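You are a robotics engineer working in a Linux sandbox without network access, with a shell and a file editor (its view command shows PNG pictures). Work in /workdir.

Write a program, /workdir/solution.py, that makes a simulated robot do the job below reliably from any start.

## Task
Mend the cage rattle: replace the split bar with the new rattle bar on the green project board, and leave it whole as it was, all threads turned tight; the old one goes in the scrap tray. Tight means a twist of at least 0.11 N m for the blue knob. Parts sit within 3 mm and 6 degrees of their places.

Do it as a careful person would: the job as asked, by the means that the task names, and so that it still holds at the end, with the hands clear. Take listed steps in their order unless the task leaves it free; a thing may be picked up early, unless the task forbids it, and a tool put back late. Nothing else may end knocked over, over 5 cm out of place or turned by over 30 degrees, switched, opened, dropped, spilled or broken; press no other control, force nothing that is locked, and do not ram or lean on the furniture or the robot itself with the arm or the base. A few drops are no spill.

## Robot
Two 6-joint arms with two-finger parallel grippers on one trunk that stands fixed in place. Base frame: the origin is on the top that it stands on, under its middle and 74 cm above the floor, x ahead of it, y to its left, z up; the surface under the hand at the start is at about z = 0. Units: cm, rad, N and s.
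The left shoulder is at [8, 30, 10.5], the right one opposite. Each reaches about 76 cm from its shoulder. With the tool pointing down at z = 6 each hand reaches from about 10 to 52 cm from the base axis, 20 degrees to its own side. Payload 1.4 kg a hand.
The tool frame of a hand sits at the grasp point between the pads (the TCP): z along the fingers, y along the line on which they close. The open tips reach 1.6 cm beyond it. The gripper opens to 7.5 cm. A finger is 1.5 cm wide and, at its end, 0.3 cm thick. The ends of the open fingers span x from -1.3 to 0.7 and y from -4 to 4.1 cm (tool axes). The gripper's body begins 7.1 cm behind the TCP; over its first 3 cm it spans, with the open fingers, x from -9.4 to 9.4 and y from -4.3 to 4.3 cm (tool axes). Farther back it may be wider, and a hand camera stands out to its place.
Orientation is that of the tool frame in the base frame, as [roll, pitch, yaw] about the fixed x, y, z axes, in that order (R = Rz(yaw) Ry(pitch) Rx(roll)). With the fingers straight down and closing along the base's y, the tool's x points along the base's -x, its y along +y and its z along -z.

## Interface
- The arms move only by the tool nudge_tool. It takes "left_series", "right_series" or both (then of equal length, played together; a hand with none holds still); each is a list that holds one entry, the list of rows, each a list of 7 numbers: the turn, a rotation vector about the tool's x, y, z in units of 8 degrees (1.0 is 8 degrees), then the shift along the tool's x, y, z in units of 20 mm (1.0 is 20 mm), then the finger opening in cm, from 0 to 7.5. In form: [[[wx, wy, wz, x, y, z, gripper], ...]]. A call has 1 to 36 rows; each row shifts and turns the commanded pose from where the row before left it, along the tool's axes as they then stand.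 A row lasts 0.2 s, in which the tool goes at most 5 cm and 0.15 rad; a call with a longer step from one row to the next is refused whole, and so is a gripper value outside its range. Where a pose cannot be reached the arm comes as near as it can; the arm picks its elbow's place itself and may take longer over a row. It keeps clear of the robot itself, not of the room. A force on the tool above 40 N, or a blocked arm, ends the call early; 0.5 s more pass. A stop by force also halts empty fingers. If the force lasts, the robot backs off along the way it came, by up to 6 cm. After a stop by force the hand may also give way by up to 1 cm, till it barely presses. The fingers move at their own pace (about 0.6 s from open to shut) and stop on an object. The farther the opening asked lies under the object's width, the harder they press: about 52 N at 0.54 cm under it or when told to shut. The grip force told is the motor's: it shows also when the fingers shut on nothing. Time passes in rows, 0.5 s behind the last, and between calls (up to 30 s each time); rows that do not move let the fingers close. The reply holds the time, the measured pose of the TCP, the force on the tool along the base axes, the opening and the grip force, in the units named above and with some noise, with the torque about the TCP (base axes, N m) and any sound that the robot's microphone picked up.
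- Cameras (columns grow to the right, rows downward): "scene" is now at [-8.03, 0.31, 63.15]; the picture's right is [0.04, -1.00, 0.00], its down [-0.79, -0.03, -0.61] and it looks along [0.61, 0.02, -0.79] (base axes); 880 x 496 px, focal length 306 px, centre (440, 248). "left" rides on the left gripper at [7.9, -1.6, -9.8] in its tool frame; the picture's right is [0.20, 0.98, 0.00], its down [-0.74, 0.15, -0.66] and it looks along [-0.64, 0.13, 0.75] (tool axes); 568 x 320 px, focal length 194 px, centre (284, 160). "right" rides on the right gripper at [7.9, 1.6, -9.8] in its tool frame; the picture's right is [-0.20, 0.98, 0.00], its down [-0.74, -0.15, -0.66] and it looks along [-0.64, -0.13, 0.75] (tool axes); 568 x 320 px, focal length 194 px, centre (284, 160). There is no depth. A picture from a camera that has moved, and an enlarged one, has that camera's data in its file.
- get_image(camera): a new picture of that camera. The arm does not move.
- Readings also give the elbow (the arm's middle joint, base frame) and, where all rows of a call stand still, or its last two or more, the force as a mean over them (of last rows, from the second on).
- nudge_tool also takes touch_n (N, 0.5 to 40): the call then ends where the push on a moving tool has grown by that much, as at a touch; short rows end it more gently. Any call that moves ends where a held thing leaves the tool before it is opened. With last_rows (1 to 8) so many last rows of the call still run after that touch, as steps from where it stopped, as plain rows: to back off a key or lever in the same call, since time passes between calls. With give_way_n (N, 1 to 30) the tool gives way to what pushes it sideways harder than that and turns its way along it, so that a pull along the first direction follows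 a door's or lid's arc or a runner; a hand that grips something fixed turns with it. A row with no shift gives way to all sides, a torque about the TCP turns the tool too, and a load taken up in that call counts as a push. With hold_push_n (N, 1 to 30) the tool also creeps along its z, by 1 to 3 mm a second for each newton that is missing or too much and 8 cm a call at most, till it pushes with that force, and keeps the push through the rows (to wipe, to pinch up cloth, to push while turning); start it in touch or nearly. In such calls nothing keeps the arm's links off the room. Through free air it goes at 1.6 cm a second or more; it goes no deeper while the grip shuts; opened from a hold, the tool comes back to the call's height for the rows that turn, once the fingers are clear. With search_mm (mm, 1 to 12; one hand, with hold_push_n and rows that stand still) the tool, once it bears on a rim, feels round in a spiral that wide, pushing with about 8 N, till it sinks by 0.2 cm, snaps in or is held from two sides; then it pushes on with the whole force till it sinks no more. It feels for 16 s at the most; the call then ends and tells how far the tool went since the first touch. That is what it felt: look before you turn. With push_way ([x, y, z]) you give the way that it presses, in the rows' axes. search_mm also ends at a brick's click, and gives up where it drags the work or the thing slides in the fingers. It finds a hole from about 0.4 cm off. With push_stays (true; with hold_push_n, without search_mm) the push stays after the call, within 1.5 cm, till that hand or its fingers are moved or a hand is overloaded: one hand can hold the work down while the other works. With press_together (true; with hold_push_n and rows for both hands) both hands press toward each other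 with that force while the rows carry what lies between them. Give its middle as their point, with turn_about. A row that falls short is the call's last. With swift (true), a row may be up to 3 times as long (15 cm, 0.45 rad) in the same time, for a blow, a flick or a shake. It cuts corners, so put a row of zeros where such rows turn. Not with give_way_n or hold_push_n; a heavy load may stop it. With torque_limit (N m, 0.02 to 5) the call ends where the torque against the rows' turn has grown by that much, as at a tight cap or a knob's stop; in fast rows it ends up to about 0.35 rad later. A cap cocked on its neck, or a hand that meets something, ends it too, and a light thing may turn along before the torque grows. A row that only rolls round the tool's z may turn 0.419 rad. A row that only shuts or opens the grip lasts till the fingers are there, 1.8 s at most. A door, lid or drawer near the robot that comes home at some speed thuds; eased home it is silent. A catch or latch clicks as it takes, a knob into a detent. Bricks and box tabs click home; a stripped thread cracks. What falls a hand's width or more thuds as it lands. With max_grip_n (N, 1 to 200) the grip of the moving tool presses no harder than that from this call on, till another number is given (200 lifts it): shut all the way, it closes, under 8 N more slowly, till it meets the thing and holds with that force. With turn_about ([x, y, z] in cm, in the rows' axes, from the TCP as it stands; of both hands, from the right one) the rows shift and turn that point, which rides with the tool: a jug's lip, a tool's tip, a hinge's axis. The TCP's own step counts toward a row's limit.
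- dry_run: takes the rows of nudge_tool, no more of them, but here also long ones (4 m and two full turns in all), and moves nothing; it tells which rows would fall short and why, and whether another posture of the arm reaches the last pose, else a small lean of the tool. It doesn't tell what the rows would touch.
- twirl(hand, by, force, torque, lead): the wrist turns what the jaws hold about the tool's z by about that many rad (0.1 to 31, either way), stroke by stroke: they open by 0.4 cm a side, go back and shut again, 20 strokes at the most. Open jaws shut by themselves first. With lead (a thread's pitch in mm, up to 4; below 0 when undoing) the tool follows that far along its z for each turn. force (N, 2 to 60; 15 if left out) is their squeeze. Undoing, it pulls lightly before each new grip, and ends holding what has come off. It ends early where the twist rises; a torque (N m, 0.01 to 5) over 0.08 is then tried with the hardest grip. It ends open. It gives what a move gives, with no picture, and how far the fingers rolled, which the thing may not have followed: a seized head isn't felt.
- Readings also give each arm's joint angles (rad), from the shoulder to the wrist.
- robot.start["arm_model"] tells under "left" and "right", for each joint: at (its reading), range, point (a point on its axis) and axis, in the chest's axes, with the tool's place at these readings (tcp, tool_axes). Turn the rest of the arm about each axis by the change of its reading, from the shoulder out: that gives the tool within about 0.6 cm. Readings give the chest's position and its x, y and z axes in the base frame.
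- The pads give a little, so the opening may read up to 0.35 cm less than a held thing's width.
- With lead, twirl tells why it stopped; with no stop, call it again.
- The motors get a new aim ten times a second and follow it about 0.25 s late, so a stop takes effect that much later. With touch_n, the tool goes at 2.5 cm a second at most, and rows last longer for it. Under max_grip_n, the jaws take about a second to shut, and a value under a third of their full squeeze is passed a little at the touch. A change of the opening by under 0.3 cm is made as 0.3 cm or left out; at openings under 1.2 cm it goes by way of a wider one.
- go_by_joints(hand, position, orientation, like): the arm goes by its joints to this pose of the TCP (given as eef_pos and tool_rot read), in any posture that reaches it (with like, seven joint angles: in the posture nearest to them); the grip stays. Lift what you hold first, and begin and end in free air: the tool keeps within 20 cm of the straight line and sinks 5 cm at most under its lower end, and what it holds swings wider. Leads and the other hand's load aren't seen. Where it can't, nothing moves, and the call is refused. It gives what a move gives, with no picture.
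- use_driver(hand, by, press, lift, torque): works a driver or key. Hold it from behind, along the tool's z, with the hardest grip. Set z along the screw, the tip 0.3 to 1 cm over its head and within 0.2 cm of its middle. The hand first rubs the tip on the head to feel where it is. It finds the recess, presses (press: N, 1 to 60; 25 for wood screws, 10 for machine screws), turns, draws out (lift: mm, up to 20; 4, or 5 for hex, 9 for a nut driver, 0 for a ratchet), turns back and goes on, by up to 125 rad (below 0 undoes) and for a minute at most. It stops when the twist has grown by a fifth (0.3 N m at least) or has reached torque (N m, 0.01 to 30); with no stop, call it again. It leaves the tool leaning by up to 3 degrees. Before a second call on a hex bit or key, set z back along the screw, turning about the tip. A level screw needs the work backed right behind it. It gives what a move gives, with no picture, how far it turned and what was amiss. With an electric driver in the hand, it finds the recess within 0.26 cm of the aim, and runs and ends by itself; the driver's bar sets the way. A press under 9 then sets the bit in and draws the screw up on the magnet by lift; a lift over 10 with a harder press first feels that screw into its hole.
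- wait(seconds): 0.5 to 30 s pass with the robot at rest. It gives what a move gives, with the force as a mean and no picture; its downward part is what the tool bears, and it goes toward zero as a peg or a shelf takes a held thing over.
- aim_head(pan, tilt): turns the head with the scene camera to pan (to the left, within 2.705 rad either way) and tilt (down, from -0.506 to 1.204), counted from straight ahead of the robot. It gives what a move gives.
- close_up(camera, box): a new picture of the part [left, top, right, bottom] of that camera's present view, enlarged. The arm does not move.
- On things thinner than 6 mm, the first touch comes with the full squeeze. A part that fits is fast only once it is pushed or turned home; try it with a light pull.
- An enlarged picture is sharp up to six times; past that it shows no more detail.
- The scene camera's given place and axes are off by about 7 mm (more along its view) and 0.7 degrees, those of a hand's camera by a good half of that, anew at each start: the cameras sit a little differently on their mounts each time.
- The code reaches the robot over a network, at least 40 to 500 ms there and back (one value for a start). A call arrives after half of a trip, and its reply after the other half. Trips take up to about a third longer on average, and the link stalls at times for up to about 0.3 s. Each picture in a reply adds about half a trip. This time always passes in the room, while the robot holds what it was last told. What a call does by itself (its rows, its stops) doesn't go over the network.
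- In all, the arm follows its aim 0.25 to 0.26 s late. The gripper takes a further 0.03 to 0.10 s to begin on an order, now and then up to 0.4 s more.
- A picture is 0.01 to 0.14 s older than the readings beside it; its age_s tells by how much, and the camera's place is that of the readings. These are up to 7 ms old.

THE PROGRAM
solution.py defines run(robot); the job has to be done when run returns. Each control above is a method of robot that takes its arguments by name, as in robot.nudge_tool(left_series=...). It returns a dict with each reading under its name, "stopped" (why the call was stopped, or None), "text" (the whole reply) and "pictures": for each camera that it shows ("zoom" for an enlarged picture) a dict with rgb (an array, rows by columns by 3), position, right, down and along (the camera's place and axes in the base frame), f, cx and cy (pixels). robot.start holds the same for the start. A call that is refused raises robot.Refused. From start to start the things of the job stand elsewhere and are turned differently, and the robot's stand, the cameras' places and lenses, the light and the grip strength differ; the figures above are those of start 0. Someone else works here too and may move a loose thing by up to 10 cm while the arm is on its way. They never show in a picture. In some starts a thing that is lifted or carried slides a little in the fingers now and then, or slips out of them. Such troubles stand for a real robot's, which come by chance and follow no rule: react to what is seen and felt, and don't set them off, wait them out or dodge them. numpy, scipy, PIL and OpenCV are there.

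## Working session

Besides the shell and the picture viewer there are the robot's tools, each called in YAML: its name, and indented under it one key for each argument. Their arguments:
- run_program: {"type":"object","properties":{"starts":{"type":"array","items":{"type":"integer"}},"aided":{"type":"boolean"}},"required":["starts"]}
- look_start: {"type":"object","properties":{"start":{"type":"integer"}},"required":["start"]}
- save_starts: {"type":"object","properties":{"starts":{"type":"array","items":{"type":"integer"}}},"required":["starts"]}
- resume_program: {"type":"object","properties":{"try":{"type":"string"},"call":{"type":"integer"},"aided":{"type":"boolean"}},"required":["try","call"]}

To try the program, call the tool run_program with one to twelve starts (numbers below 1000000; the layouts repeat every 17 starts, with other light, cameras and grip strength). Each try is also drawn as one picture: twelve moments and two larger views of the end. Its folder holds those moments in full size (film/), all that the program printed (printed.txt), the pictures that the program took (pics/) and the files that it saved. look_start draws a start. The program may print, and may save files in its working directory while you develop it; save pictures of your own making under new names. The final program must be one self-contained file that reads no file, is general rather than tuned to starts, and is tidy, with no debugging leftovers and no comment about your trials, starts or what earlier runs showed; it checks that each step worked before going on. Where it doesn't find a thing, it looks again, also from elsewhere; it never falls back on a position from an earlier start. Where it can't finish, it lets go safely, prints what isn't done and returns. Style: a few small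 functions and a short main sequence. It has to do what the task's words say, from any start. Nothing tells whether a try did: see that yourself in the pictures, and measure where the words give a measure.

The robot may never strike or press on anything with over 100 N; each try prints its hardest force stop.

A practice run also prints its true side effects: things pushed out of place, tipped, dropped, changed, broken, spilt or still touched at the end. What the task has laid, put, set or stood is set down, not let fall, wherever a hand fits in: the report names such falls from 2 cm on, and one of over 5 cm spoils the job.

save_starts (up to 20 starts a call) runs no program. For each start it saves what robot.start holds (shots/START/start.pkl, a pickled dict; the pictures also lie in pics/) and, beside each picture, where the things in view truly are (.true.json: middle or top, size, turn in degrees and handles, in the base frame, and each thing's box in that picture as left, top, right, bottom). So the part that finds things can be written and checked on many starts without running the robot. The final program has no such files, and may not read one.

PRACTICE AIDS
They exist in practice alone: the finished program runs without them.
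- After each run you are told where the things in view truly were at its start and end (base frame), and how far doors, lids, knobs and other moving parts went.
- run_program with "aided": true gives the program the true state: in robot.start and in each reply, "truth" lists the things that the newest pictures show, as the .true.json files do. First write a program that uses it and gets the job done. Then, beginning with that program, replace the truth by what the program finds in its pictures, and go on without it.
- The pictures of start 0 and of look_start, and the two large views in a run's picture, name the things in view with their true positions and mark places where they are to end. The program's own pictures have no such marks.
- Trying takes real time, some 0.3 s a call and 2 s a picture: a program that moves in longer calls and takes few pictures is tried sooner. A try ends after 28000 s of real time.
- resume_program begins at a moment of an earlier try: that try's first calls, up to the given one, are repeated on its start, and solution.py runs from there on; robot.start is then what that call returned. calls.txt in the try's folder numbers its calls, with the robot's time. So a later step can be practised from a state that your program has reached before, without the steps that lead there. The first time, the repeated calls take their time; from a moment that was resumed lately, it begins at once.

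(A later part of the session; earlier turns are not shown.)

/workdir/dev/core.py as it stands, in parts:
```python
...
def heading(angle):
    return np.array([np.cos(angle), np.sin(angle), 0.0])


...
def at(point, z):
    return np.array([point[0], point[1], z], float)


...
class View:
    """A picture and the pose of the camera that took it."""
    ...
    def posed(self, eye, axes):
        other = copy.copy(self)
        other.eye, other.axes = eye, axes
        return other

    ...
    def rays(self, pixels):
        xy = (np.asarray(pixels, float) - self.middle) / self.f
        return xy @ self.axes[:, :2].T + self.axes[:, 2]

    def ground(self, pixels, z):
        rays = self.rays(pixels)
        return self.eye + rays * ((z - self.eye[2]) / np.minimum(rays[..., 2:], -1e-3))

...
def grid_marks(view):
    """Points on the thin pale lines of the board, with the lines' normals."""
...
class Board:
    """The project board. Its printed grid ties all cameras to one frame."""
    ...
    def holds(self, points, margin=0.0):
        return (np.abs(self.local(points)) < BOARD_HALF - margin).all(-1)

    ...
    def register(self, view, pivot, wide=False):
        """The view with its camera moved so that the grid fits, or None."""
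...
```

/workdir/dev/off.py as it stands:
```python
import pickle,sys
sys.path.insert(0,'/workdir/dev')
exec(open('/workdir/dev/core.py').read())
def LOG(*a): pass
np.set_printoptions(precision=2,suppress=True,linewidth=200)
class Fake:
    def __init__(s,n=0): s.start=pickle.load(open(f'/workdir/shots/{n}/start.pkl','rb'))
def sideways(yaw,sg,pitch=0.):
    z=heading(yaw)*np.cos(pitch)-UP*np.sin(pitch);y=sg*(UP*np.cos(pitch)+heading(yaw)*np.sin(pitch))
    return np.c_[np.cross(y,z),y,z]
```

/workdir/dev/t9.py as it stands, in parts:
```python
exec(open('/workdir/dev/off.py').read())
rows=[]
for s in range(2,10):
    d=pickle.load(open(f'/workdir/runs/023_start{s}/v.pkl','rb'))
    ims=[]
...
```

View /tmp/m.png

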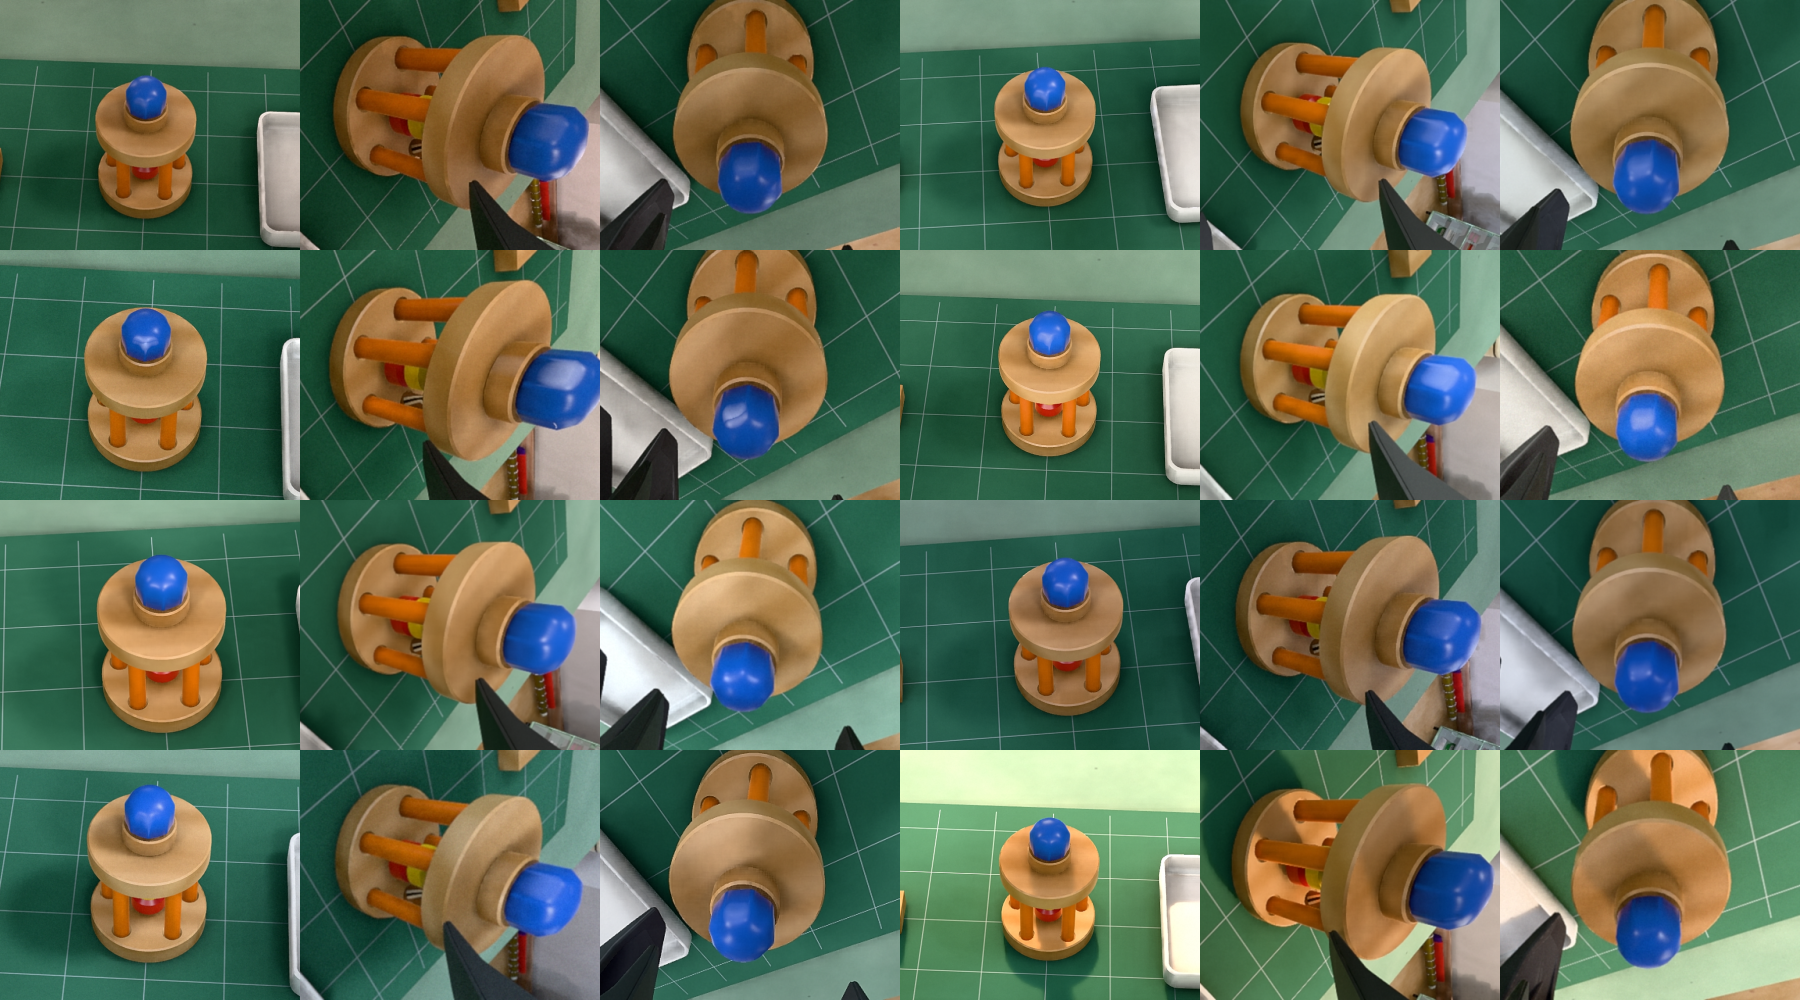

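```bash
cd /workdir; cat >> dev/off.py <<'E'
def mk(d):
    v=View.__new__(View);v.__dict__.update(d);return v
def cast(view,cyls):
    h,w=view.rgb.shape[:2]
    d=view.rays(np.dstack(np.meshgrid(np.arange(w)+.5,np.arange(h)+.5)));o=view.eye
    best=np.full((h,w),1e9);lab=np.zeros((h,w),int)
    for (x,y,r,z0,z1,l) in cyls:
        oc=o[:2]-[x,y];a=(d[...,:2]**2).sum(-1);b=d[...,:2]@oc;disc=b*b-a*(oc@oc-r*r)
        s=np.sqrt(np.maximum(disc,0));t0=(-b-s)/a;t1=(-b+s)/a
        ta=(z0-o[2])/d[...,2];tb=(z1-o[2])/d[...,2]
        lo=np.maximum(t0,np.minimum(ta,tb));hi=np.minimum(t1,np.maximum(ta,tb))
        hit=(disc>0)&(lo<hi)&(lo>0)&(lo<best);best[hit]=lo[hit];lab[hit]=l
    return lab
E
cat > dev/t10.py <<'E'
exec(open('/workdir/dev/off.py').read())
import matplotlib;matplotlib.use('Agg');import matplotlib.pyplot as plt
fig,axs=plt.subplots(4,4,figsize=(16,13));axs=axs.ravel();n=0
for s in range(2,10):
    d=pickle.load(open(f'/workdir/runs/023_start{s}/v.pkl','rb'));c=d['c'];board=Board(c,0)
    b=mk(d['board']);t=board.register(b,at(c,0.8),wide=True);print(s,None if t is None else t.eye-b.eye, len(grid_marks(b)[0]))
    cy=[(*c[:2],3.7,.8,2.2,1),(*c[:2],3.7,7.3,8.7,1),(*c[:2],1.5,8.7,10,1),(*c[:2],1.3,10,12.1,2),(*c[:2],1.1,2.2,3.7,4),(*c[:2],1.1,3.7,5.2,5),(c[0],c[1]+13,0.5,2.4,8,3)]+[(*(c+2.7*heading(k*np.pi*.4))[:2],.5,2.2,7.3,3 if k else 6) for k in range(5)]
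    for v in (mk(d['rattle']).posed(t.eye,t.axes) if t else None,mk(d['rightz'])):
        ax=axs[n];n+=1
        if v is None: continue
        lab=cast(v,cy);h,w=lab.shape
        g=v.ground(np.dstack(np.meshgrid(np.arange(w)+.5,np.arange(h)+.5)),0.8)
        lab[(lab==0)&board.holds(g,1)&(np.abs(g[...,1]-c[1])<7)]=7
        im=cv2.GaussianBlur(v.rgb,(0,0),1).astype(float)+6
        for l,col in((1,'tan'),(2,'b'),(3,'orange'),(4,'r'),(5,'y'),(6,'k'),(7,'g')):
            m=cv2.erode((lab==l).astype(np.uint8),np.ones((7,7)))>0;p=im[m][::max(1,m.sum()//600)]
            ax.plot(np.log(p[:,0]/p[:,1]),np.log(p[:,1]/p[:,2]),'.',color=col,ms=2)
        ax.set_xlim(-1.6,1.6);ax.set_ylim(-1.2,2.4);ax.set_title(str(s));ax.grid()
plt.tight_layout();plt.savefig('/tmp/m.png',dpi=90)
E
python3 dev/t10.py
```

```text
Traceback (most recent call last):
  File "/workdir/dev/t10.py", line 2, in <module>
    import matplotlib;matplotlib.use('Agg');import matplotlib.pyplot as plt
    ^^^^^^^^^^^^^^^^^
ModuleNotFoundError: No module named 'matplotlib'
```

View /tmp/m.png

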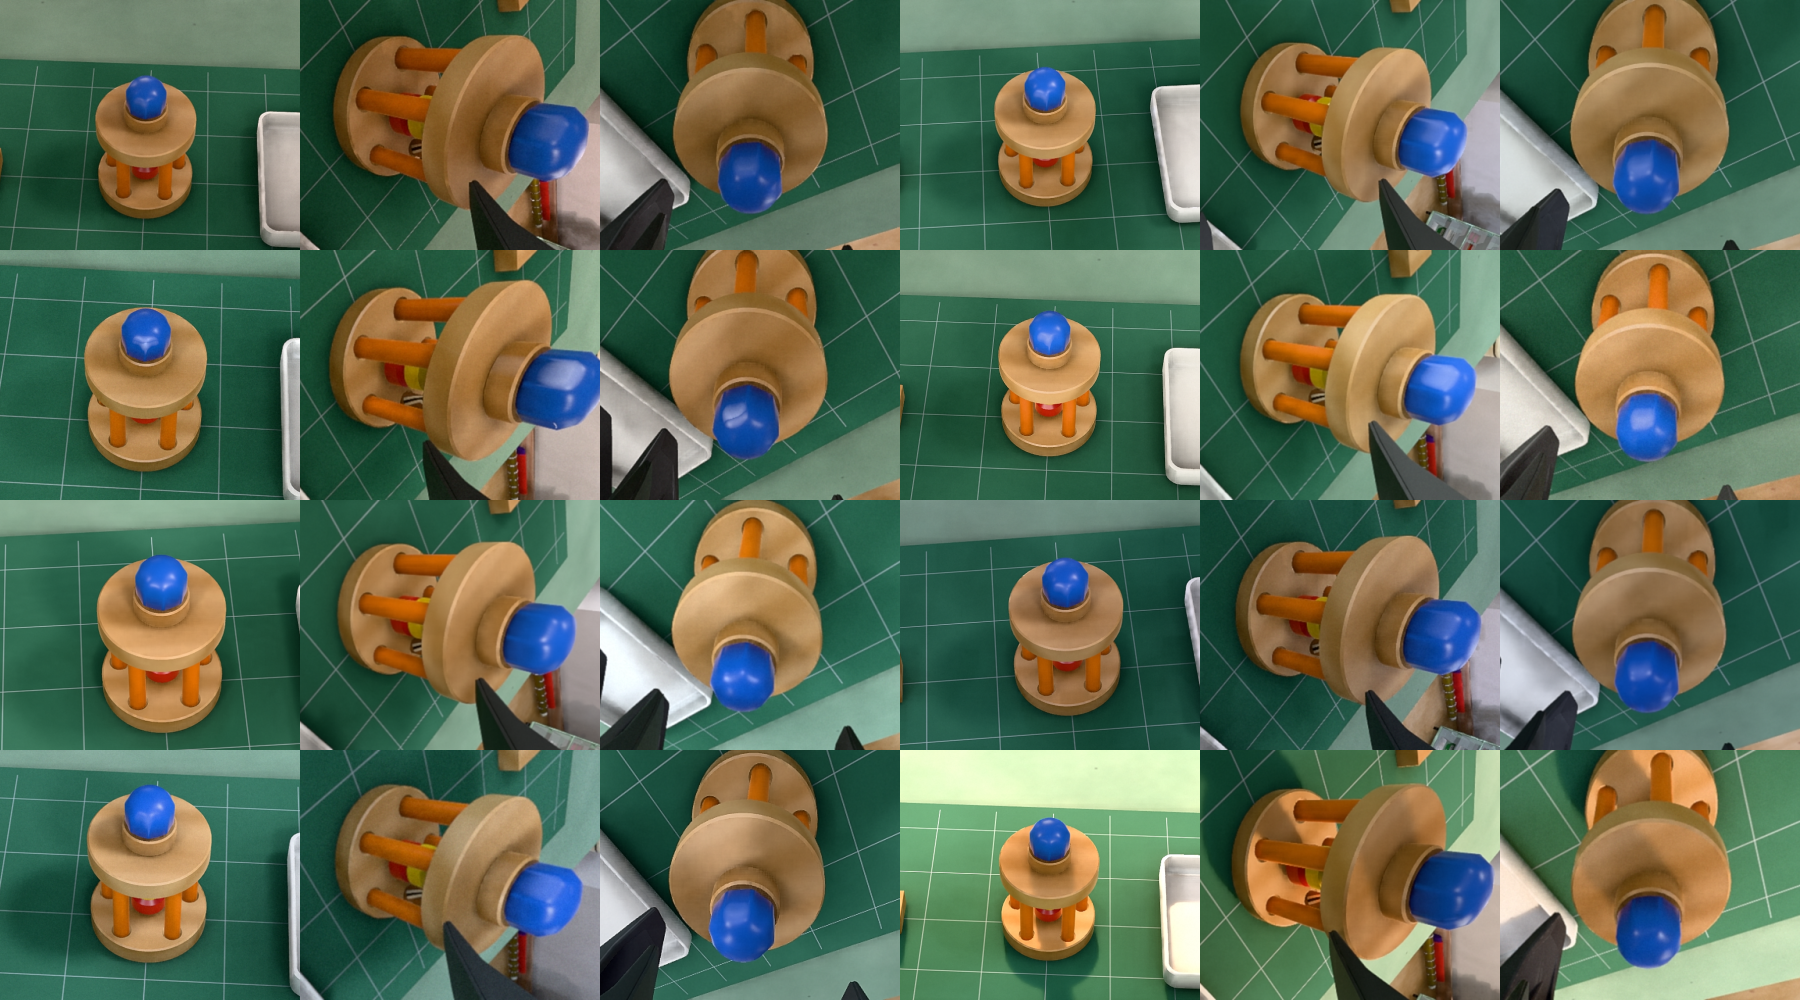

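```bash
cd /workdir; ls; ls dev; cat dev/core.py
```

```text
__pycache__
dev
pics
runs
shots
solution.py
start0
build.sh
core.py
dbg.py
e1.py
e10.py
e11.py
e12.py
e13.py
e14.py
e15.py
e16.py
e17.py
e18.py
e2.py
e3.py
e4.py
e5.py
e6.py
e7.py
e8.py
e9.py
ex.py
grid0.py
kin.py
lib0.py
mont.py
off.py
t1.py
t10.py
t2.py
t3.py
t4.py
t5.py
t6.py
t7.py
t8.py
t9.py
import copy

import cv2
import numpy as np
from scipy.optimize import least_squares
from scipy.spatial.transform import Rotation

UP = np.array([0.0, 0.0, 1.0])

# Sizes of the things in cm; heights count from the table.
BOARD_Z = 0.8
BOARD_HALF = np.array([13.0, 22.0])
GRID_STEP, GRID_COUNT = 5.0, np.array([2, 4])
PLAY = np.array([0.002, 0.003, 0.0, 0.003, 0.011, 0.011, 0.011])
STIFFNESS = np.array([300.0, 300.0, 300.0, 300.0, 11.0, 11.0, 11.0])
FINGERTIP = np.array([0.65, 3.985, 1.56])


class Trouble(Exception):
    """A step did not work."""


# ---------------------------------------------------------------- geometry

def turn(vector):
    return Rotation.from_rotvec(vector).as_matrix()


def turn_of(matrix):
    return Rotation.from_matrix(matrix).as_rotvec()


def heading(angle):
    return np.array([np.cos(angle), np.sin(angle), 0.0])


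def bearing(vector):
    return float(np.arctan2(vector[1], vector[0]))


def wrap(angle, period=2 * np.pi):
    return (angle + period / 2) % period - period / 2


def unit(vector):
    return vector / np.linalg.norm(vector, axis=-1, keepdims=True)


def at(point, z):
    return np.array([point[0], point[1], z], float)


def flat(vector):
    return float(np.hypot(vector[0], vector[1]))


def pointing_down(yaw, lean=0.0):
    """Tool axes: closing line level, camera looking along yaw, fingers leaning that way."""
    return turn(yaw * UP) @ turn([0, -lean, 0]) @ np.diag([-1.0, 1.0, -1.0])


class View:
    """A picture and the pose of the camera that took it."""

    def __init__(self, picture):
        self.rgb, self.f = picture["rgb"], picture["f"]
        self.middle = np.array([picture["cx"], picture["cy"]], float)
        self.eye = np.array(picture["position"], float)
        u, _, v = np.linalg.svd(np.array([picture["right"], picture["down"], picture["along"]]).T)
        self.axes = u @ v

    def posed(self, eye, axes):
        other = copy.copy(self)
        other.eye, other.axes = eye, axes
        return other

    def moved(self, change, pivot):
        rotation = turn(change[3:])
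        return self.posed(pivot + rotation @ (self.eye - pivot) + change[:3], rotation @ self.axes)

    def pixels(self, points):
        local = (np.asarray(points, float) - self.eye) @ self.axes
        return self.middle + self.f * local[..., :2] / np.maximum(local[..., 2:], 1e-3)

    def rays(self, pixels):
        xy = (np.asarray(pixels, float) - self.middle) / self.f
        return xy @ self.axes[:, :2].T + self.axes[:, 2]

    def ground(self, pixels, z):
        rays = self.rays(pixels)
        return self.eye + rays * ((z - self.eye[2]) / np.minimum(rays[..., 2:], -1e-3))

    def box(self, point, half_width):
        height, width = self.rgb.shape[:2]
        half = np.array([1.0, height / width]) * min(half_width, width / 2)
        centre = np.clip(self.pixels(point), half, [width, height] - half)
        return [int(round(x)) for x in (*(centre - half), *(centre + half))]


# ---------------------------------------------------------------- the board's grid

def board_green(rgb):
    red, green, blue = np.moveaxis(rgb.astype(np.float32), -1, 0)
    return (green > 1.45 * red) & (green > 1.1 * blue) & (green > 22)


def grid_marks(view):
    """Points on the thin pale lines of the board, with the lines' normals."""
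    background = cv2.medianBlur(view.rgb, 9)
    inside = cv2.erode(board_green(background).astype(np.uint8), np.ones((7, 7), np.uint8)) > 0
    grey = cv2.GaussianBlur(view.rgb.mean(2).astype(np.float32), (0, 0), 1.0)
    gx, gy = cv2.Sobel(grey, -1, 1, 0) / 8, cv2.Sobel(grey, -1, 0, 1) / 8
    xx, xy, yy = (cv2.Sobel(grey, -1, i, 2 - i) / 4 for i in (2, 1, 0))
    bend = (xx + yy) / 2 - np.hypot((xx - yy) / 2, xy)
    angle = 0.5 * np.arctan2(2 * xy, xx - yy) + np.pi / 2
    normal = np.dstack([np.cos(angle), np.sin(angle)])
    offset = -(gx * normal[..., 0] + gy * normal[..., 1]) / np.minimum(bend, -1e-3)
    found = inside & (bend < -1.3) & (np.abs(offset) < 0.55) & (grey > background.mean(2) + 3)
    marks = np.argwhere(found)[:, ::-1] + 0.5 + offset[found, None] * normal[found]
    steep = view.rays(marks)[:, 2] < -0.2
    return marks[steep], normal[found][steep]


class Board:
    """The project board. Its printed grid ties all cameras to one frame."""

    def __init__(self, centre, yaw):
        self.centre, self.axes = at(centre, BOARD_Z), turn(yaw * UP)

    def local(self, points):
        return ((points - self.centre) @ self.axes)[..., :2]

    def world(self, xy):
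        return self.centre + np.asarray(xy, float) @ self.axes[:, :2].T

    def holds(self, points, margin=0.0):
        return (np.abs(self.local(points)) < BOARD_HALF - margin).all(-1)

    def misses(self, view, marks, normals):
        """How many pixels each mark lies off the nearest grid line of its direction."""
        here, along, across = (self.local(view.ground(marks + step, BOARD_Z))
                               for step in (0, normals[:, ::-1] * [1, -1], normals))
        row, axis = np.arange(len(marks)), np.argmin(np.abs(along - here), axis=1)
        value = here[row, axis]
        line = np.clip(np.round(value / GRID_STEP), -GRID_COUNT[axis], GRID_COUNT[axis]) * GRID_STEP
        miss = (value - line) / np.maximum(np.abs(across - here)[row, axis], 1e-3)
        return np.where(np.abs(here[row, 1 - axis]) > BOARD_HALF[1 - axis] - 0.4, 30.0, miss)

    def spill(self, view):
        """The share of the board's colour that is seen just outside its outline."""
        green = cv2.erode(board_green(cv2.medianBlur(view.rgb, 5)).astype(np.uint8), np.ones((3, 3), np.uint8))
        points = view.ground(np.argwhere(green[::3, ::3])[:, ::-1] * 3.0 + 0.5, BOARD_Z)
        return np.sum(self.holds(points, -6.0) & ~self.holds(points, -0.5)) / max(len(points), 1)

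    def register(self, view, pivot, wide=False):
        """The view with its camera moved so that the grid fits, or None."""
        marks, normals = grid_marks(view)
        if len(marks) < 200:
            return None
        scale = np.array([1, 1, 1, 0.05, 0.05, 0.05])
        few = slice(None, None, max(1, len(marks) // 400))

        def settle(shift):
            change = prior = np.r_[shift, 0, 0, 0.0]
            for width in (8.0, 3.0, 1.0):
                change = least_squares(
                    lambda x: np.r_[self.misses(view.moved(x, pivot), marks[few], normals[few]), (x - prior) / scale],
                    change, loss="cauchy", f_scale=width, x_scale=scale, max_nfev=10).x
            return change

        def merit(change):
            moved = view.moved(change, pivot)
            return np.mean(np.abs(self.misses(moved, marks, normals)) < 1) - 3 * self.spill(moved)

        steps = (-1.7, 0.0, 1.7) if wide else (0.0,)
        change = max((settle([x, y, 0]) for x in steps for y in steps), key=merit)
        cells = [change + np.r_[self.axes @ [x, y, 0] * GRID_STEP, 0, 0, 0] for x in (-1, 0, 1) for y in (-1, 0, 1)]
        change = max(cells, key=lambda x: merit(x) - 0.01 * np.linalg.norm(x[:3]))
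        change = least_squares(lambda x: self.misses(view.moved(x, pivot), marks, normals),
                               change, loss="cauchy", f_scale=0.4, x_scale=scale).x
        LOG('  register', change[:3], np.degrees(change[3:]), len(marks), round(merit(change), 2))
        if merit(change) > 0.55 and np.linalg.norm(change[3:]) < 0.25:
            return view.moved(change, pivot)
        return None if wide else self.register(view, pivot, wide=True)


# ---------------------------------------------------------------- the arms

def fingertip_pixel(view, guess):
    """The end of the dark finger that comes up from the bottom of the picture near guess."""
    height, width = view.rgb.shape[:2]
    left, top = np.maximum(guess - [80, 90], 0).astype(int)
    right, bottom = np.minimum(guess + [80, 90], [width, height]).astype(int)
    light = cv2.GaussianBlur(view.rgb.max(2).astype(np.float32), (0, 0), 0.7)[top:bottom, left:right]
    dark = light < 0.5 * (np.percentile(light, 3) + np.percentile(light, 70))
    _, labels = cv2.connectedComponents(dark.astype(np.uint8))
    rows, columns = np.nonzero(labels == np.argmax(np.bincount(labels[-1], minlength=2)[1:]) + 1)
    if len(rows) < 200 or not 4 < rows.min() < len(light) - 8:
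        return None
    column = columns[rows < rows.min() + 5].mean()
    profile = light[rows.min() - 4:rows.min() + 6, int(round(column))]
    row = rows.min() - 4 + np.sum((profile - profile[-1]) / max(profile[0] - profile[-1], 1.0))
    return np.array([left + column + 0.5, top + row])


class Arm:
    """One arm. Poses are true ones: the readings, set right by what its camera last saw of the grid."""

    def __init__(self, robot, hand):
        self.robot, self.hand, self.reply = robot, hand, robot.start
        self.model = robot.start["arm_model"][hand]
        self.chest = np.array(robot.start["chest position"])
        self.base = at(self.chest + self.model["point"][0], 0.0)
        self.opening = 7.5
        self.shift, self.twist, self.mount = np.zeros(3), np.eye(3), np.zeros(3)
        self.lag, self.located = np.zeros(7), False

    def reading(self, name):
        return np.array(self.reply[f"{self.hand}_{name}"], float)

    @property
    def read_axes(self):
        return Rotation.from_euler("xyz", self.reading("tool_rot")).as_matrix()

    @property
    def tcp(self):
        return self.reading("eef_pos") + self.shift

    @property
    def axes(self):
        return self.twist @ self.read_axes

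    @property
    def width(self):
        return float(self.reading("grip_width"))

    def facing(self, point):
        return bearing(point - self.base)

    def forward(self, angles):
        """Tool position, axes and Jacobian at these joint angles."""
        rotation, offset, joints = np.eye(3), self.chest.copy(), []
        for angle, zero, point, axis in zip(angles, *(self.model[key] for key in ("at", "point", "axis"))):
            joints.append((rotation @ point + offset, rotation @ axis))
            step = cv2.Rodrigues(np.array(axis) * (angle - zero))[0]
            rotation, offset = rotation @ step, offset + rotation @ (point - step @ point)
        tcp = rotation @ self.model["tcp"] + offset
        points, axes = np.array(joints).transpose(1, 0, 2)
        return tcp, rotation @ np.array(self.model["tool_axes"]).T, np.hstack([np.cross(axes, tcp - points), axes]).T

    def solve(self, tcp, axes, angles=None):
        """Joint angles for a pose, whatever their ranges; None if the arm is too short."""
        tcp, axes = tcp - self.shift, self.twist.T @ axes
        if angles is None:
            angles, aim = np.array(self.model["at"]), self.facing(tcp)
            angles[0] += aim * self.model["axis"][0][2]
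            angles[6] += wrap(bearing(axes[:, 1]) - np.pi / 2 - aim) * np.sign(self.model["axis"][6][2])
        for _ in range(30):
            here, facing, jacobian = self.forward(angles)
            error = np.r_[tcp - here, 20 * turn_of(axes @ facing.T)]
            if np.abs(error).max() < 0.003:
                return angles
            step = np.linalg.pinv(jacobian) @ (error / [1, 1, 1, 20, 20, 20])
            angles = angles + step * min(1.0, 0.4 / np.abs(step).max())
        return None

    def slack(self, tcp, axes):
        """How far (rad) the nearest joint stays from its end in this pose; below zero if out of reach."""
        angles = self.solve(tcp, axes)
        if angles is None:
            return -1.0
        low, high = np.array(self.model["range"]).T
        return float(np.minimum(angles - low, high - angles)[high > low].min())

    @property
    def angles(self):
        return self.solve(self.tcp, self.axes, self.reading("joint angles"))

    def aim(self, aims, step=2.5, swing=0.13, rest=0, **options):
        """Leads the motors' aim through these joint angles, the first of which is the present aim."""
        rows = []
        for first, second in zip(aims, aims[1:]):
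            (p, a), (q, b) = self.forward(first)[:2], self.forward(second)[:2]
            way, spin = a.T @ (q - p), turn_of(a.T @ b)
            count = int(np.ceil(max(1, np.linalg.norm(way) / step, np.linalg.norm(spin) / swing)))
            rows += [[*(spin / count / np.radians(8)), *(turn(-spin * k / count) @ way / count / 2), self.opening]
                     for k in range(count)]
        stopped = self.play(rows + [[0] * 6 + [self.opening]] * rest, **options)
        self.lag = np.zeros(7) if stopped else aims[-1] - self.angles
        return stopped

    def follow(self, poses, step=2.5, swing=0.12, **options):
        """Moves through poses, aiming each joint ahead by its play; tells why it stopped early, if it did."""
        here, facing, path = self.tcp, self.axes, [self.angles]
        for tcp, axes in poses:
            way, spin = tcp - here, turn_of(facing.T @ axes)
            count = int(np.ceil(max(1, np.linalg.norm(way) / step, np.linalg.norm(spin) / swing)))
            for share in np.arange(1, count + 1) / count:
                path.append(self.solve(here + share * way, facing @ turn(share * spin), path[-1]))
                if path[-1] is None:
                    raise Trouble(f"the {self.hand} arm cannot reach that far")
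            here, facing = tcp, axes
        aims, lag, anchor = [path[0] + self.lag], np.clip(self.lag, -PLAY, PLAY), path[0]
        for angles in path[1:]:
            moving = np.abs(angles - anchor) > 0.002
            lag, anchor = np.where(moving, PLAY * np.sign(angles - anchor), lag), np.where(moving, angles, anchor)
            aims += [path[0] + lag, angles + lag] if len(aims) == 1 else [angles + lag]
        stopped = self.aim(aims, step + 0.8, swing + 0.025, **options)
        LOG('      lag', 1000 * self.lag, 'miss', self.tcp - here)
        self.lag = np.clip(self.lag, -PLAY - 0.002, PLAY + 0.002)
        return stopped

    def press(self, force, offset=0.0):
        """Bears with this force (N, base axes) on what the tool touches, offset cm beyond its TCP."""
        for _ in range(6):
            missing = force + self.reading("contact_force")
            if missing @ unit(force) < 2:
                return True
            missing *= min(1.0, 10 / np.linalg.norm(missing))
            torques = self.forward(self.angles)[2].T @ np.r_[missing, np.cross(offset * self.axes[:, 2], missing)] / 100
            now = self.angles + self.lag
            if self.aim([now, now + torques / STIFFNESS], swing=0.05, rest=3):
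                break
        return False

    def play(self, rows, **options):
        for first in range(0, len(rows), 36):
            series = [[[float(x) for x in row] for row in rows[first:first + 36]]]
            self.reply = self.robot.nudge_tool(**{f"{self.hand}_series": series}, **options)
            TRACE(self, options)
            if self.reply["stopped"]:
                return self.reply["stopped"]
        return None

    def move(self, tcp, axes=None, step=2.5, **options):
        return self.follow([(tcp, self.axes if axes is None else axes)], step, **options)

    def settle(self, tcp, axes, within=0.06, tries=4):
        """Goes to a pose in free air and corrects what friction leaves over."""
        for _ in range(tries):
            if np.linalg.norm(tcp - self.tcp) < within and np.linalg.norm(turn_of(axes @ self.axes.T)) < within / 6:
                break
            if self.move(tcp, axes):
                raise Trouble(f"the {self.hand} arm met something on its way")

    def fingers(self, opening, **options):
        self.opening = opening
        self.play([[0] * 6 + [opening]], **options)

    def as_read(self, picture):
        """The view of a hand picture with the camera's place on the gripper and the arm's error put right."""
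        view = View(picture)
        eye = self.tcp + self.twist @ (view.eye - self.reading("eef_pos")) + self.axes @ self.mount
        return view.posed(eye, self.twist @ view.axes)

    def picture(self):
        return self.as_read(self.robot.get_image(camera=self.hand)["pictures"][self.hand])

    def close_up(self, view, point, half_width):
        box = view.box(point, half_width)
        return self.as_read(self.robot.close_up(camera=self.hand, box=box)["pictures"]["zoom"])

    def find_fingers(self):
        """Measures from the open fingertips where the camera truly sits on the gripper."""
        tips = self.tcp + (FINGERTIP * [[1, -1, 1], [1, 1, 1]]) @ self.axes.T
        view = self.close_up(self.picture(), tips.mean(0), 100)
        seen = [fingertip_pixel(view, guess) for guess in view.pixels(tips)]
        if any(pixel is None for pixel in seen):
            return False
        fit = least_squares(lambda x: (view.pixels(tips - self.axes @ x) - seen).ravel(), np.zeros(3))
        LOG('mount', self.hand, fit.x, fit.fun)
        if np.abs(fit.fun).max() > 4 or np.linalg.norm(fit.x) > 3:
            return False
        self.mount = self.mount + fit.x
        return True

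    def locate(self, board):
        """Takes a picture and learns from the grid in it where the hand truly is."""
        view = self.picture()
        true = board.register(view, self.tcp, wide=not self.located)
        if true is None:
            return None
        correction = true.axes @ view.axes.T
        self.shift = self.shift + true.eye + correction @ (self.tcp - view.eye) - self.tcp
        self.twist, self.located = correction @ self.twist, True
        return true
```

```bash
cd /workdir; cat dev/dbg.py dev/ex.py dev/off.py dev/build.sh dev/mont.py; cat dev/e15.py; cat dev/e18.py
```

```text
np.set_printoptions(precision=2, suppress=True, linewidth=250)
def LOG(*a):
    with open('log.txt','a') as f: print(*a,file=f)
def TRACE(s,options):
    r=s.reply
    extra=[l[:400] for l in r['text'].split('\n') if not l.startswith(('left_','right_','chest','head','t:')) and 'joints allow' not in l]
    A=s.axes
    LOG(s.hand[0],'t',r.get('t'),'p',s.tcp,'yaw %.0f'%np.degrees(bearing(A[:,1])-np.pi/2),'z',A[:2,2],'F',s.reading('contact_force'),'M',s.reading('moment'),'w',s.width,s.reading('finger_force'),{k:v for k,v in options.items() if k!='push_way'} or '',r['stopped'] or '',extra or '')
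def TRUTH(robot,tag=''):
    r=robot.get_image(camera='scene')
    out={}
    for t in r.get('truth',[]):
        if t['name'] in('pink t-shirt','rattle scrap','green project board'): continue
        out.setdefault(t['name'],[]).append(t)
    LOG('TRUTH',tag,'; '.join(f"{t['name'].replace('rattle ','')} {t['centre']} y{t['yaw']:.0f} t{t['tilt']}" for v in out.values() for t in v))
    return out
import pickle, base64, io
RESUME=None
class Counting:
    def __init__(s,robot,n=0):
        s._r=robot;s.n=n;s.start=robot.start;s.Refused=robot.Refused
    def __getattr__(s,k):
        f=getattr(s._r,k)
        def g(**kw):
            s.n+=1
            return f(**kw)
        return g
def SAVE(robot,name,state):
    class P(pickle.Pickler):
        def persistent_id(s,o):
            if o is robot: return 'robot'
            if isinstance(o,type) and globals().get(o.__name__) is o: return 'cls:'+o.__name__
            if isinstance(o,np.ndarray) and o.ndim==3 and o.dtype==np.uint8: return 'img'
    with open(f'ck_{name}.pkl','wb') as f: P(f).dump((robot.n,state))
    LOG('CHECKPOINT',name,robot.n)
def LOAD(robot):
    class U(pickle.Unpickler):
        def persistent_load(s,k): return robot if k=='robot' else None if k=='img' else globals()[k[4:]]
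    robot.n,state=U(io.BytesIO(base64.b64decode(RESUME))).load()
    return state
def setup(robot):
    c=np.array([t for t in robot.start['truth'] if t['name']=='green project board'][0]['centre'])
    board=Board(c,0)
    robot.aim_head(pan=float(np.arctan2(c[1], c[0]+8)), tilt=0.95)
    arms=[]
    for hand,sg in (('left',1),('right',-1)):
        A=Arm(robot,hand)
        A.move(np.array([33,31*sg,15.]),pointing_down(0.6*sg))
        LOG(A.find_fingers());arms.append(A)
    return c,board,arms
def scenezoom(robot,X,half=70):
    v=View(robot.get_image(camera='scene')['pictures']['scene'])
    return robot.close_up(camera='scene',box=v.box(X,half))
def T(robot,tag='',names=('blue knob','rattle foot','rattle top')):
    r=robot.get_image(camera='scene')
    ts=[t for t in r.get('truth',[]) if names is None and t['name'] not in('pink t-shirt','rattle scrap','green project board') or names and t['name'] in names]
    LOG('TRUTH',tag,'; '.join(f"{t['name'].replace('rattle ','')} {t['centre']} y{t['yaw']:.0f} t{t['tilt']}" for t in ts))
    return {t['name']:t for t in ts}
def sideways(yaw,sg,pitch=0.):
    z=heading(yaw)*np.cos(pitch)-UP*np.sin(pitch);y=sg*(UP*np.cos(pitch)+heading(yaw)*np.sin(pitch))
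    return np.c_[np.cross(y,z),y,z]
import pickle,sys
sys.path.insert(0,'/workdir/dev')
exec(open('/workdir/dev/core.py').read())
def LOG(*a): pass
np.set_printoptions(precision=2,suppress=True,linewidth=200)
class Fake:
    def __init__(s,n=0): s.start=pickle.load(open(f'/workdir/shots/{n}/start.pkl','rb'))
def sideways(yaw,sg,pitch=0.):
    z=heading(yaw)*np.cos(pitch)-UP*np.sin(pitch);y=sg*(UP*np.cos(pitch)+heading(yaw)*np.sin(pitch))
    return np.c_[np.cross(y,z),y,z]
def mk(d):
    v=View.__new__(View);v.__dict__.update(d);return v
def cast(view,cyls):
    h,w=view.rgb.shape[:2]
    d=view.rays(np.dstack(np.meshgrid(np.arange(w)+.5,np.arange(h)+.5)));o=view.eye
    best=np.full((h,w),1e9);lab=np.zeros((h,w),int)
    for (x,y,r,z0,z1,l) in cyls:
        oc=o[:2]-[x,y];a=(d[...,:2]**2).sum(-1);b=d[...,:2]@oc;disc=b*b-a*(oc@oc-r*r)
        s=np.sqrt(np.maximum(disc,0));t0=(-b-s)/a;t1=(-b+s)/a
        ta=(z0-o[2])/d[...,2];tb=(z1-o[2])/d[...,2]
        lo=np.maximum(t0,np.minimum(ta,tb));hi=np.minimum(t1,np.maximum(ta,tb))
        hit=(disc>0)&(lo<hi)&(lo>0)&(lo<best);best[hit]=lo[hit];lab[hit]=l
    return lab
#!/bin/bash
# build.sh "files" [checkpoint]
cd /workdir/dev; cat $1 > ../solution.py
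if [ -n "$2" ]; then echo "RESUME='$(base64 -w0 ../runs/$2)'" >> ../solution.py; fi
python3 -m py_compile ../solution.py
import sys,cv2,numpy as np
out=sys.argv[1];cols=int(sys.argv[2]);w=int(sys.argv[3])
ims=[]
for f in sys.argv[4:]:
    im=cv2.imread(f);im=cv2.resize(im,(w,int(w*320/568)),interpolation=cv2.INTER_AREA)
    cv2.putText(im,f.split('/')[-1][:-4],(3,14),0,0.45,(0,255,255),1);ims.append(im)
while len(ims)%cols: ims.append(np.zeros_like(ims[0]))
cv2.imwrite(out,np.vstack([np.hstack(ims[i:i+cols]) for i in range(0,len(ims),cols)]))
def run(robot):
    robot=Counting(robot)
    c,board,L,R=LOAD(robot)
    L.lag=np.zeros(7);R.lag=np.zeros(7)
    yaw=np.radians(72);ax=sideways(yaw,1,0.85)
    tip=at(c,3.0)-3.0*heading(yaw);p=tip-1.6*ax[:,2]
    R.opening=0
    R.move(p-6*ax[:,2]+3*UP,ax,rest=2);R.locate(board)
    R.move(p-2*ax[:,2],ax,rest=1);R.locate(board)
    R.settle(p,ax,0.1);R.locate(board)
    R.move(p-0.9*UP,ax,step=0.3)
    LOG(R.press(-20*UP,1.6))
    R.locate(board);LOG('tip',R.tcp+1.6*R.axes[:,2],tip)
    k=np.array(T(robot,'pushed')['blue knob']['centre'])
    scenezoom(robot,at(c,6),120)
    SAVE(robot,'press',(c,board,L,R))
    a=L.facing(c);lean=0.2
    for stroke in range(2):
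        ax=pointing_down(a+0.5,lean);p=at(k,11.9)-0.2*heading(a+0.5)
        L.opening=4.5
        L.move(p+[0,0,0.3],ax)
        if not stroke: L.locate(board)
        L.settle(p,ax,0.1,3)
        if not stroke:
            for sg in (1,-1):
                w=L.axes.T@UP*sg*0.1/np.radians(8)
                LOG(robot.dry_run(left_series=[[[*map(float,w),0,0,0,4.5]]*22])['text'][:700])
        L.fingers(0,max_grip_n=50)
        T(robot,'shut')
        for i in range(6):
            n=4
            w=L.axes.T@UP*-0.17/n/np.radians(8);about=[float(x) for x in L.axes.T@(at(k,11)-L.tcp)]
            L.play([[*w,0,0,0,0]]*n+[[0]*7]*6,turn_about=about)
            T(robot,'Mz %.2f Fz %.0f yaw %.1f | R F %s M %s'%(L.reading('moment')[2],L.reading('contact_force')[2],np.degrees(bearing(L.axes[:,1])),np.array(L.reply['right_contact_force']),np.array(L.reply['right_moment'])))
        L.fingers(4.5);k=np.array(T(robot,'open')['blue knob']['centre'])
    T(robot,'end',None);R.picture()
def run(robot):
    c,board,(L,R)=setup(robot)
    out={'c':c}
    v=View(robot.get_image(camera='scene')['pictures']['scene']);out['scene']=v
    for name,X,half in (('board',at(c,0.8),150),('rattle',at(c,6),73)):
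        out[name]=View(robot.close_up(camera='scene',box=v.box(X,half))['pictures']['zoom'])
    yaw=np.radians(72);ax=sideways(yaw,1,0.85)
    R.move(at(c,3)-3*heading(yaw)-8*ax[:,2],ax,rest=1);out['right']=v=R.locate(board);out['rightz']=R.close_up(v,at(c,6),130)
    L.move(at(c,15.5),pointing_down(L.facing(c),0.3),rest=1);out['left']=v=L.locate(board);out['leftz']=L.close_up(v,at(c,7),130)
    pickle.dump({k:(x if k=='c' else x.__dict__) for k,x in out.items()},open('v.pkl','wb'))
```

View /workdir/start0/pics/000_scene.png

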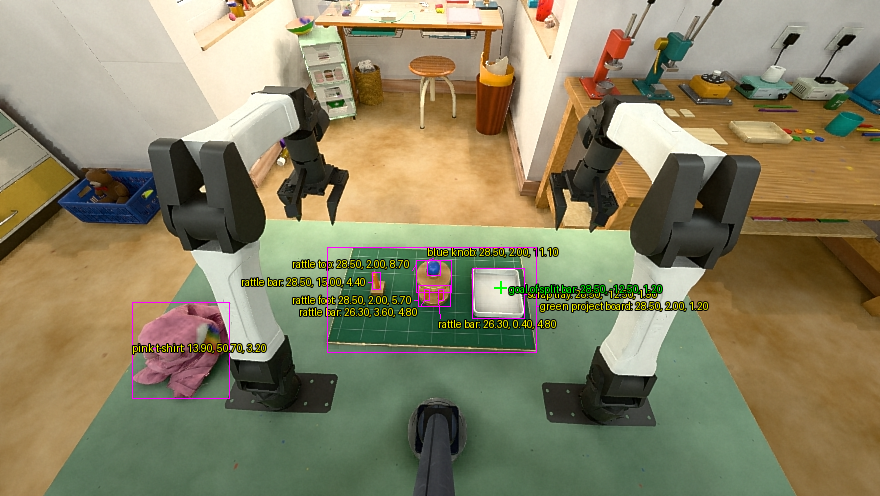

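```bash
cd /workdir; cat > dev/t11.py <<'E'
exec(open('/workdir/dev/off.py').read())
for n in (3,7,9):
    d=pickle.load(open(f'/workdir/runs/023_start{n}/v.pkl','rb'))
    ims=[cv2.resize(d[k]['rgb'],(568,320),interpolation=cv2.INTER_AREA) for k in ('board','rattle','right','rightz','left','leftz')]
    print({k:d[k]['rgb'].shape for k in d if k!='c'})
    cv2.imwrite(f'/tmp/m{n}.png',np.vstack([np.hstack(ims[i:i+2]) for i in (0,2,4)])[...,::-1])
E
python3 dev/t11.py; cat shots/0/pics/*scene*.true.json | head -c 3500; nproc
```

```text
{'scene': (496, 880, 3), 'board': (496, 880, 3), 'rattle': (496, 880, 3), 'right': (320, 568, 3), 'rightz': (320, 568, 3), 'left': (320, 568, 3), 'leftz': (320, 568, 3)}
{'scene': (496, 880, 3), 'board': (496, 880, 3), 'rattle': (496, 880, 3), 'right': (320, 568, 3), 'rightz': (320, 568, 3), 'left': (320, 568, 3), 'leftz': (320, 568, 3)}
{'scene': (496, 880, 3), 'board': (496, 880, 3), 'rattle': (496, 880, 3), 'right': (320, 568, 3), 'rightz': (320, 568, 3), 'left': (320, 568, 3), 'leftz': (320, 568, 3)}
{"time_s": 0.0, "things": [{"name": "rattle bar", "centre": [26.3, 3.6, 4.8], "size": [1.0, 1.0, 7.2], "yaw": 90.0, "tilt": 0, "foot_top_z": [1.2, 8.4], "box": [424, 289, 429, 300]}, {"name": "rattle bar", "centre": [26.3, 0.4, 4.8], "size": [1.0, 1.0, 7.2], "yaw": 90.0, "tilt": 0, "foot_top_z": [1.2, 8.4], "box": [438, 289, 443, 300]}, {"name": "rattle bar", "centre": [28.5, 15.0, 4.4], "size": [1.0, 1.0, 7.2], "yaw": 90.0, "tilt": 0, "foot_top_z": [0.8, 8.0], "box": [372, 272, 380, 289]}, {"name": "rattle top", "centre": [28.5, 2.0, 8.7], "size": [7.4, 7.4, 2.6], "yaw": 90.0, "tilt": 0, "foot_top_z": [7.3, 10.0], "box": [416, 260, 451, 292]}, {"name": "blue knob", "centre": [28.5, 2.0, 11.1], "size": [2.8, 2.8, 2.2], "yaw": 90.0, "tilt":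 0, "foot_top_z": [10.0, 12.2], "box": [427, 260, 440, 275]}, {"name": "rattle scrap", "top": [28.5, -12.5, 1.2], "size": [10.4, 11.4], "yaw": 90.0}, {"name": "scrap tray", "centre": [28.5, -12.5, 1.9], "size": [11.0, 12.0, 2.2], "yaw": 90.0, "tilt": 0, "foot_top_z": [0.8, 3.0], "box": [472, 268, 524, 318]}, {"name": "rattle foot", "centre": [28.5, 2.0, 5.7], "size": [7.4, 7.4, 9.8], "yaw": 90.0, "tilt": 0, "foot_top_z": [0.8, 10.7], "box": [418, 285, 450, 306]}, {"name": "green project board", "centre": [28.5, 2.0, 1.2], "size": [44.0, 26.0, 2.4], "yaw": 90.0, "tilt": 0, "foot_top_z": [0.0, 2.4], "box": [327, 247, 536, 352]}, {"name": "pink t-shirt", "centre": [13.9, 50.7, 3.2], "corners": [[23.3, 56.5, 0.8], [6.9, 59.1, 1.2], [4.2, 46.6, 0.3], [18.0, 39.7, 1.2]], "top_z": 11.2, "own_corners": [[24.1, 53.4, 0.2], [15.2, 54.9, 0.1], [6.6, 57.9, 0.3], [17.7, 41.4, 0.1]], "lies_open": 0.23, "neck": [4.3, 47.3, 0.9], "box": [132, 302, 229, 398]}]}2
```

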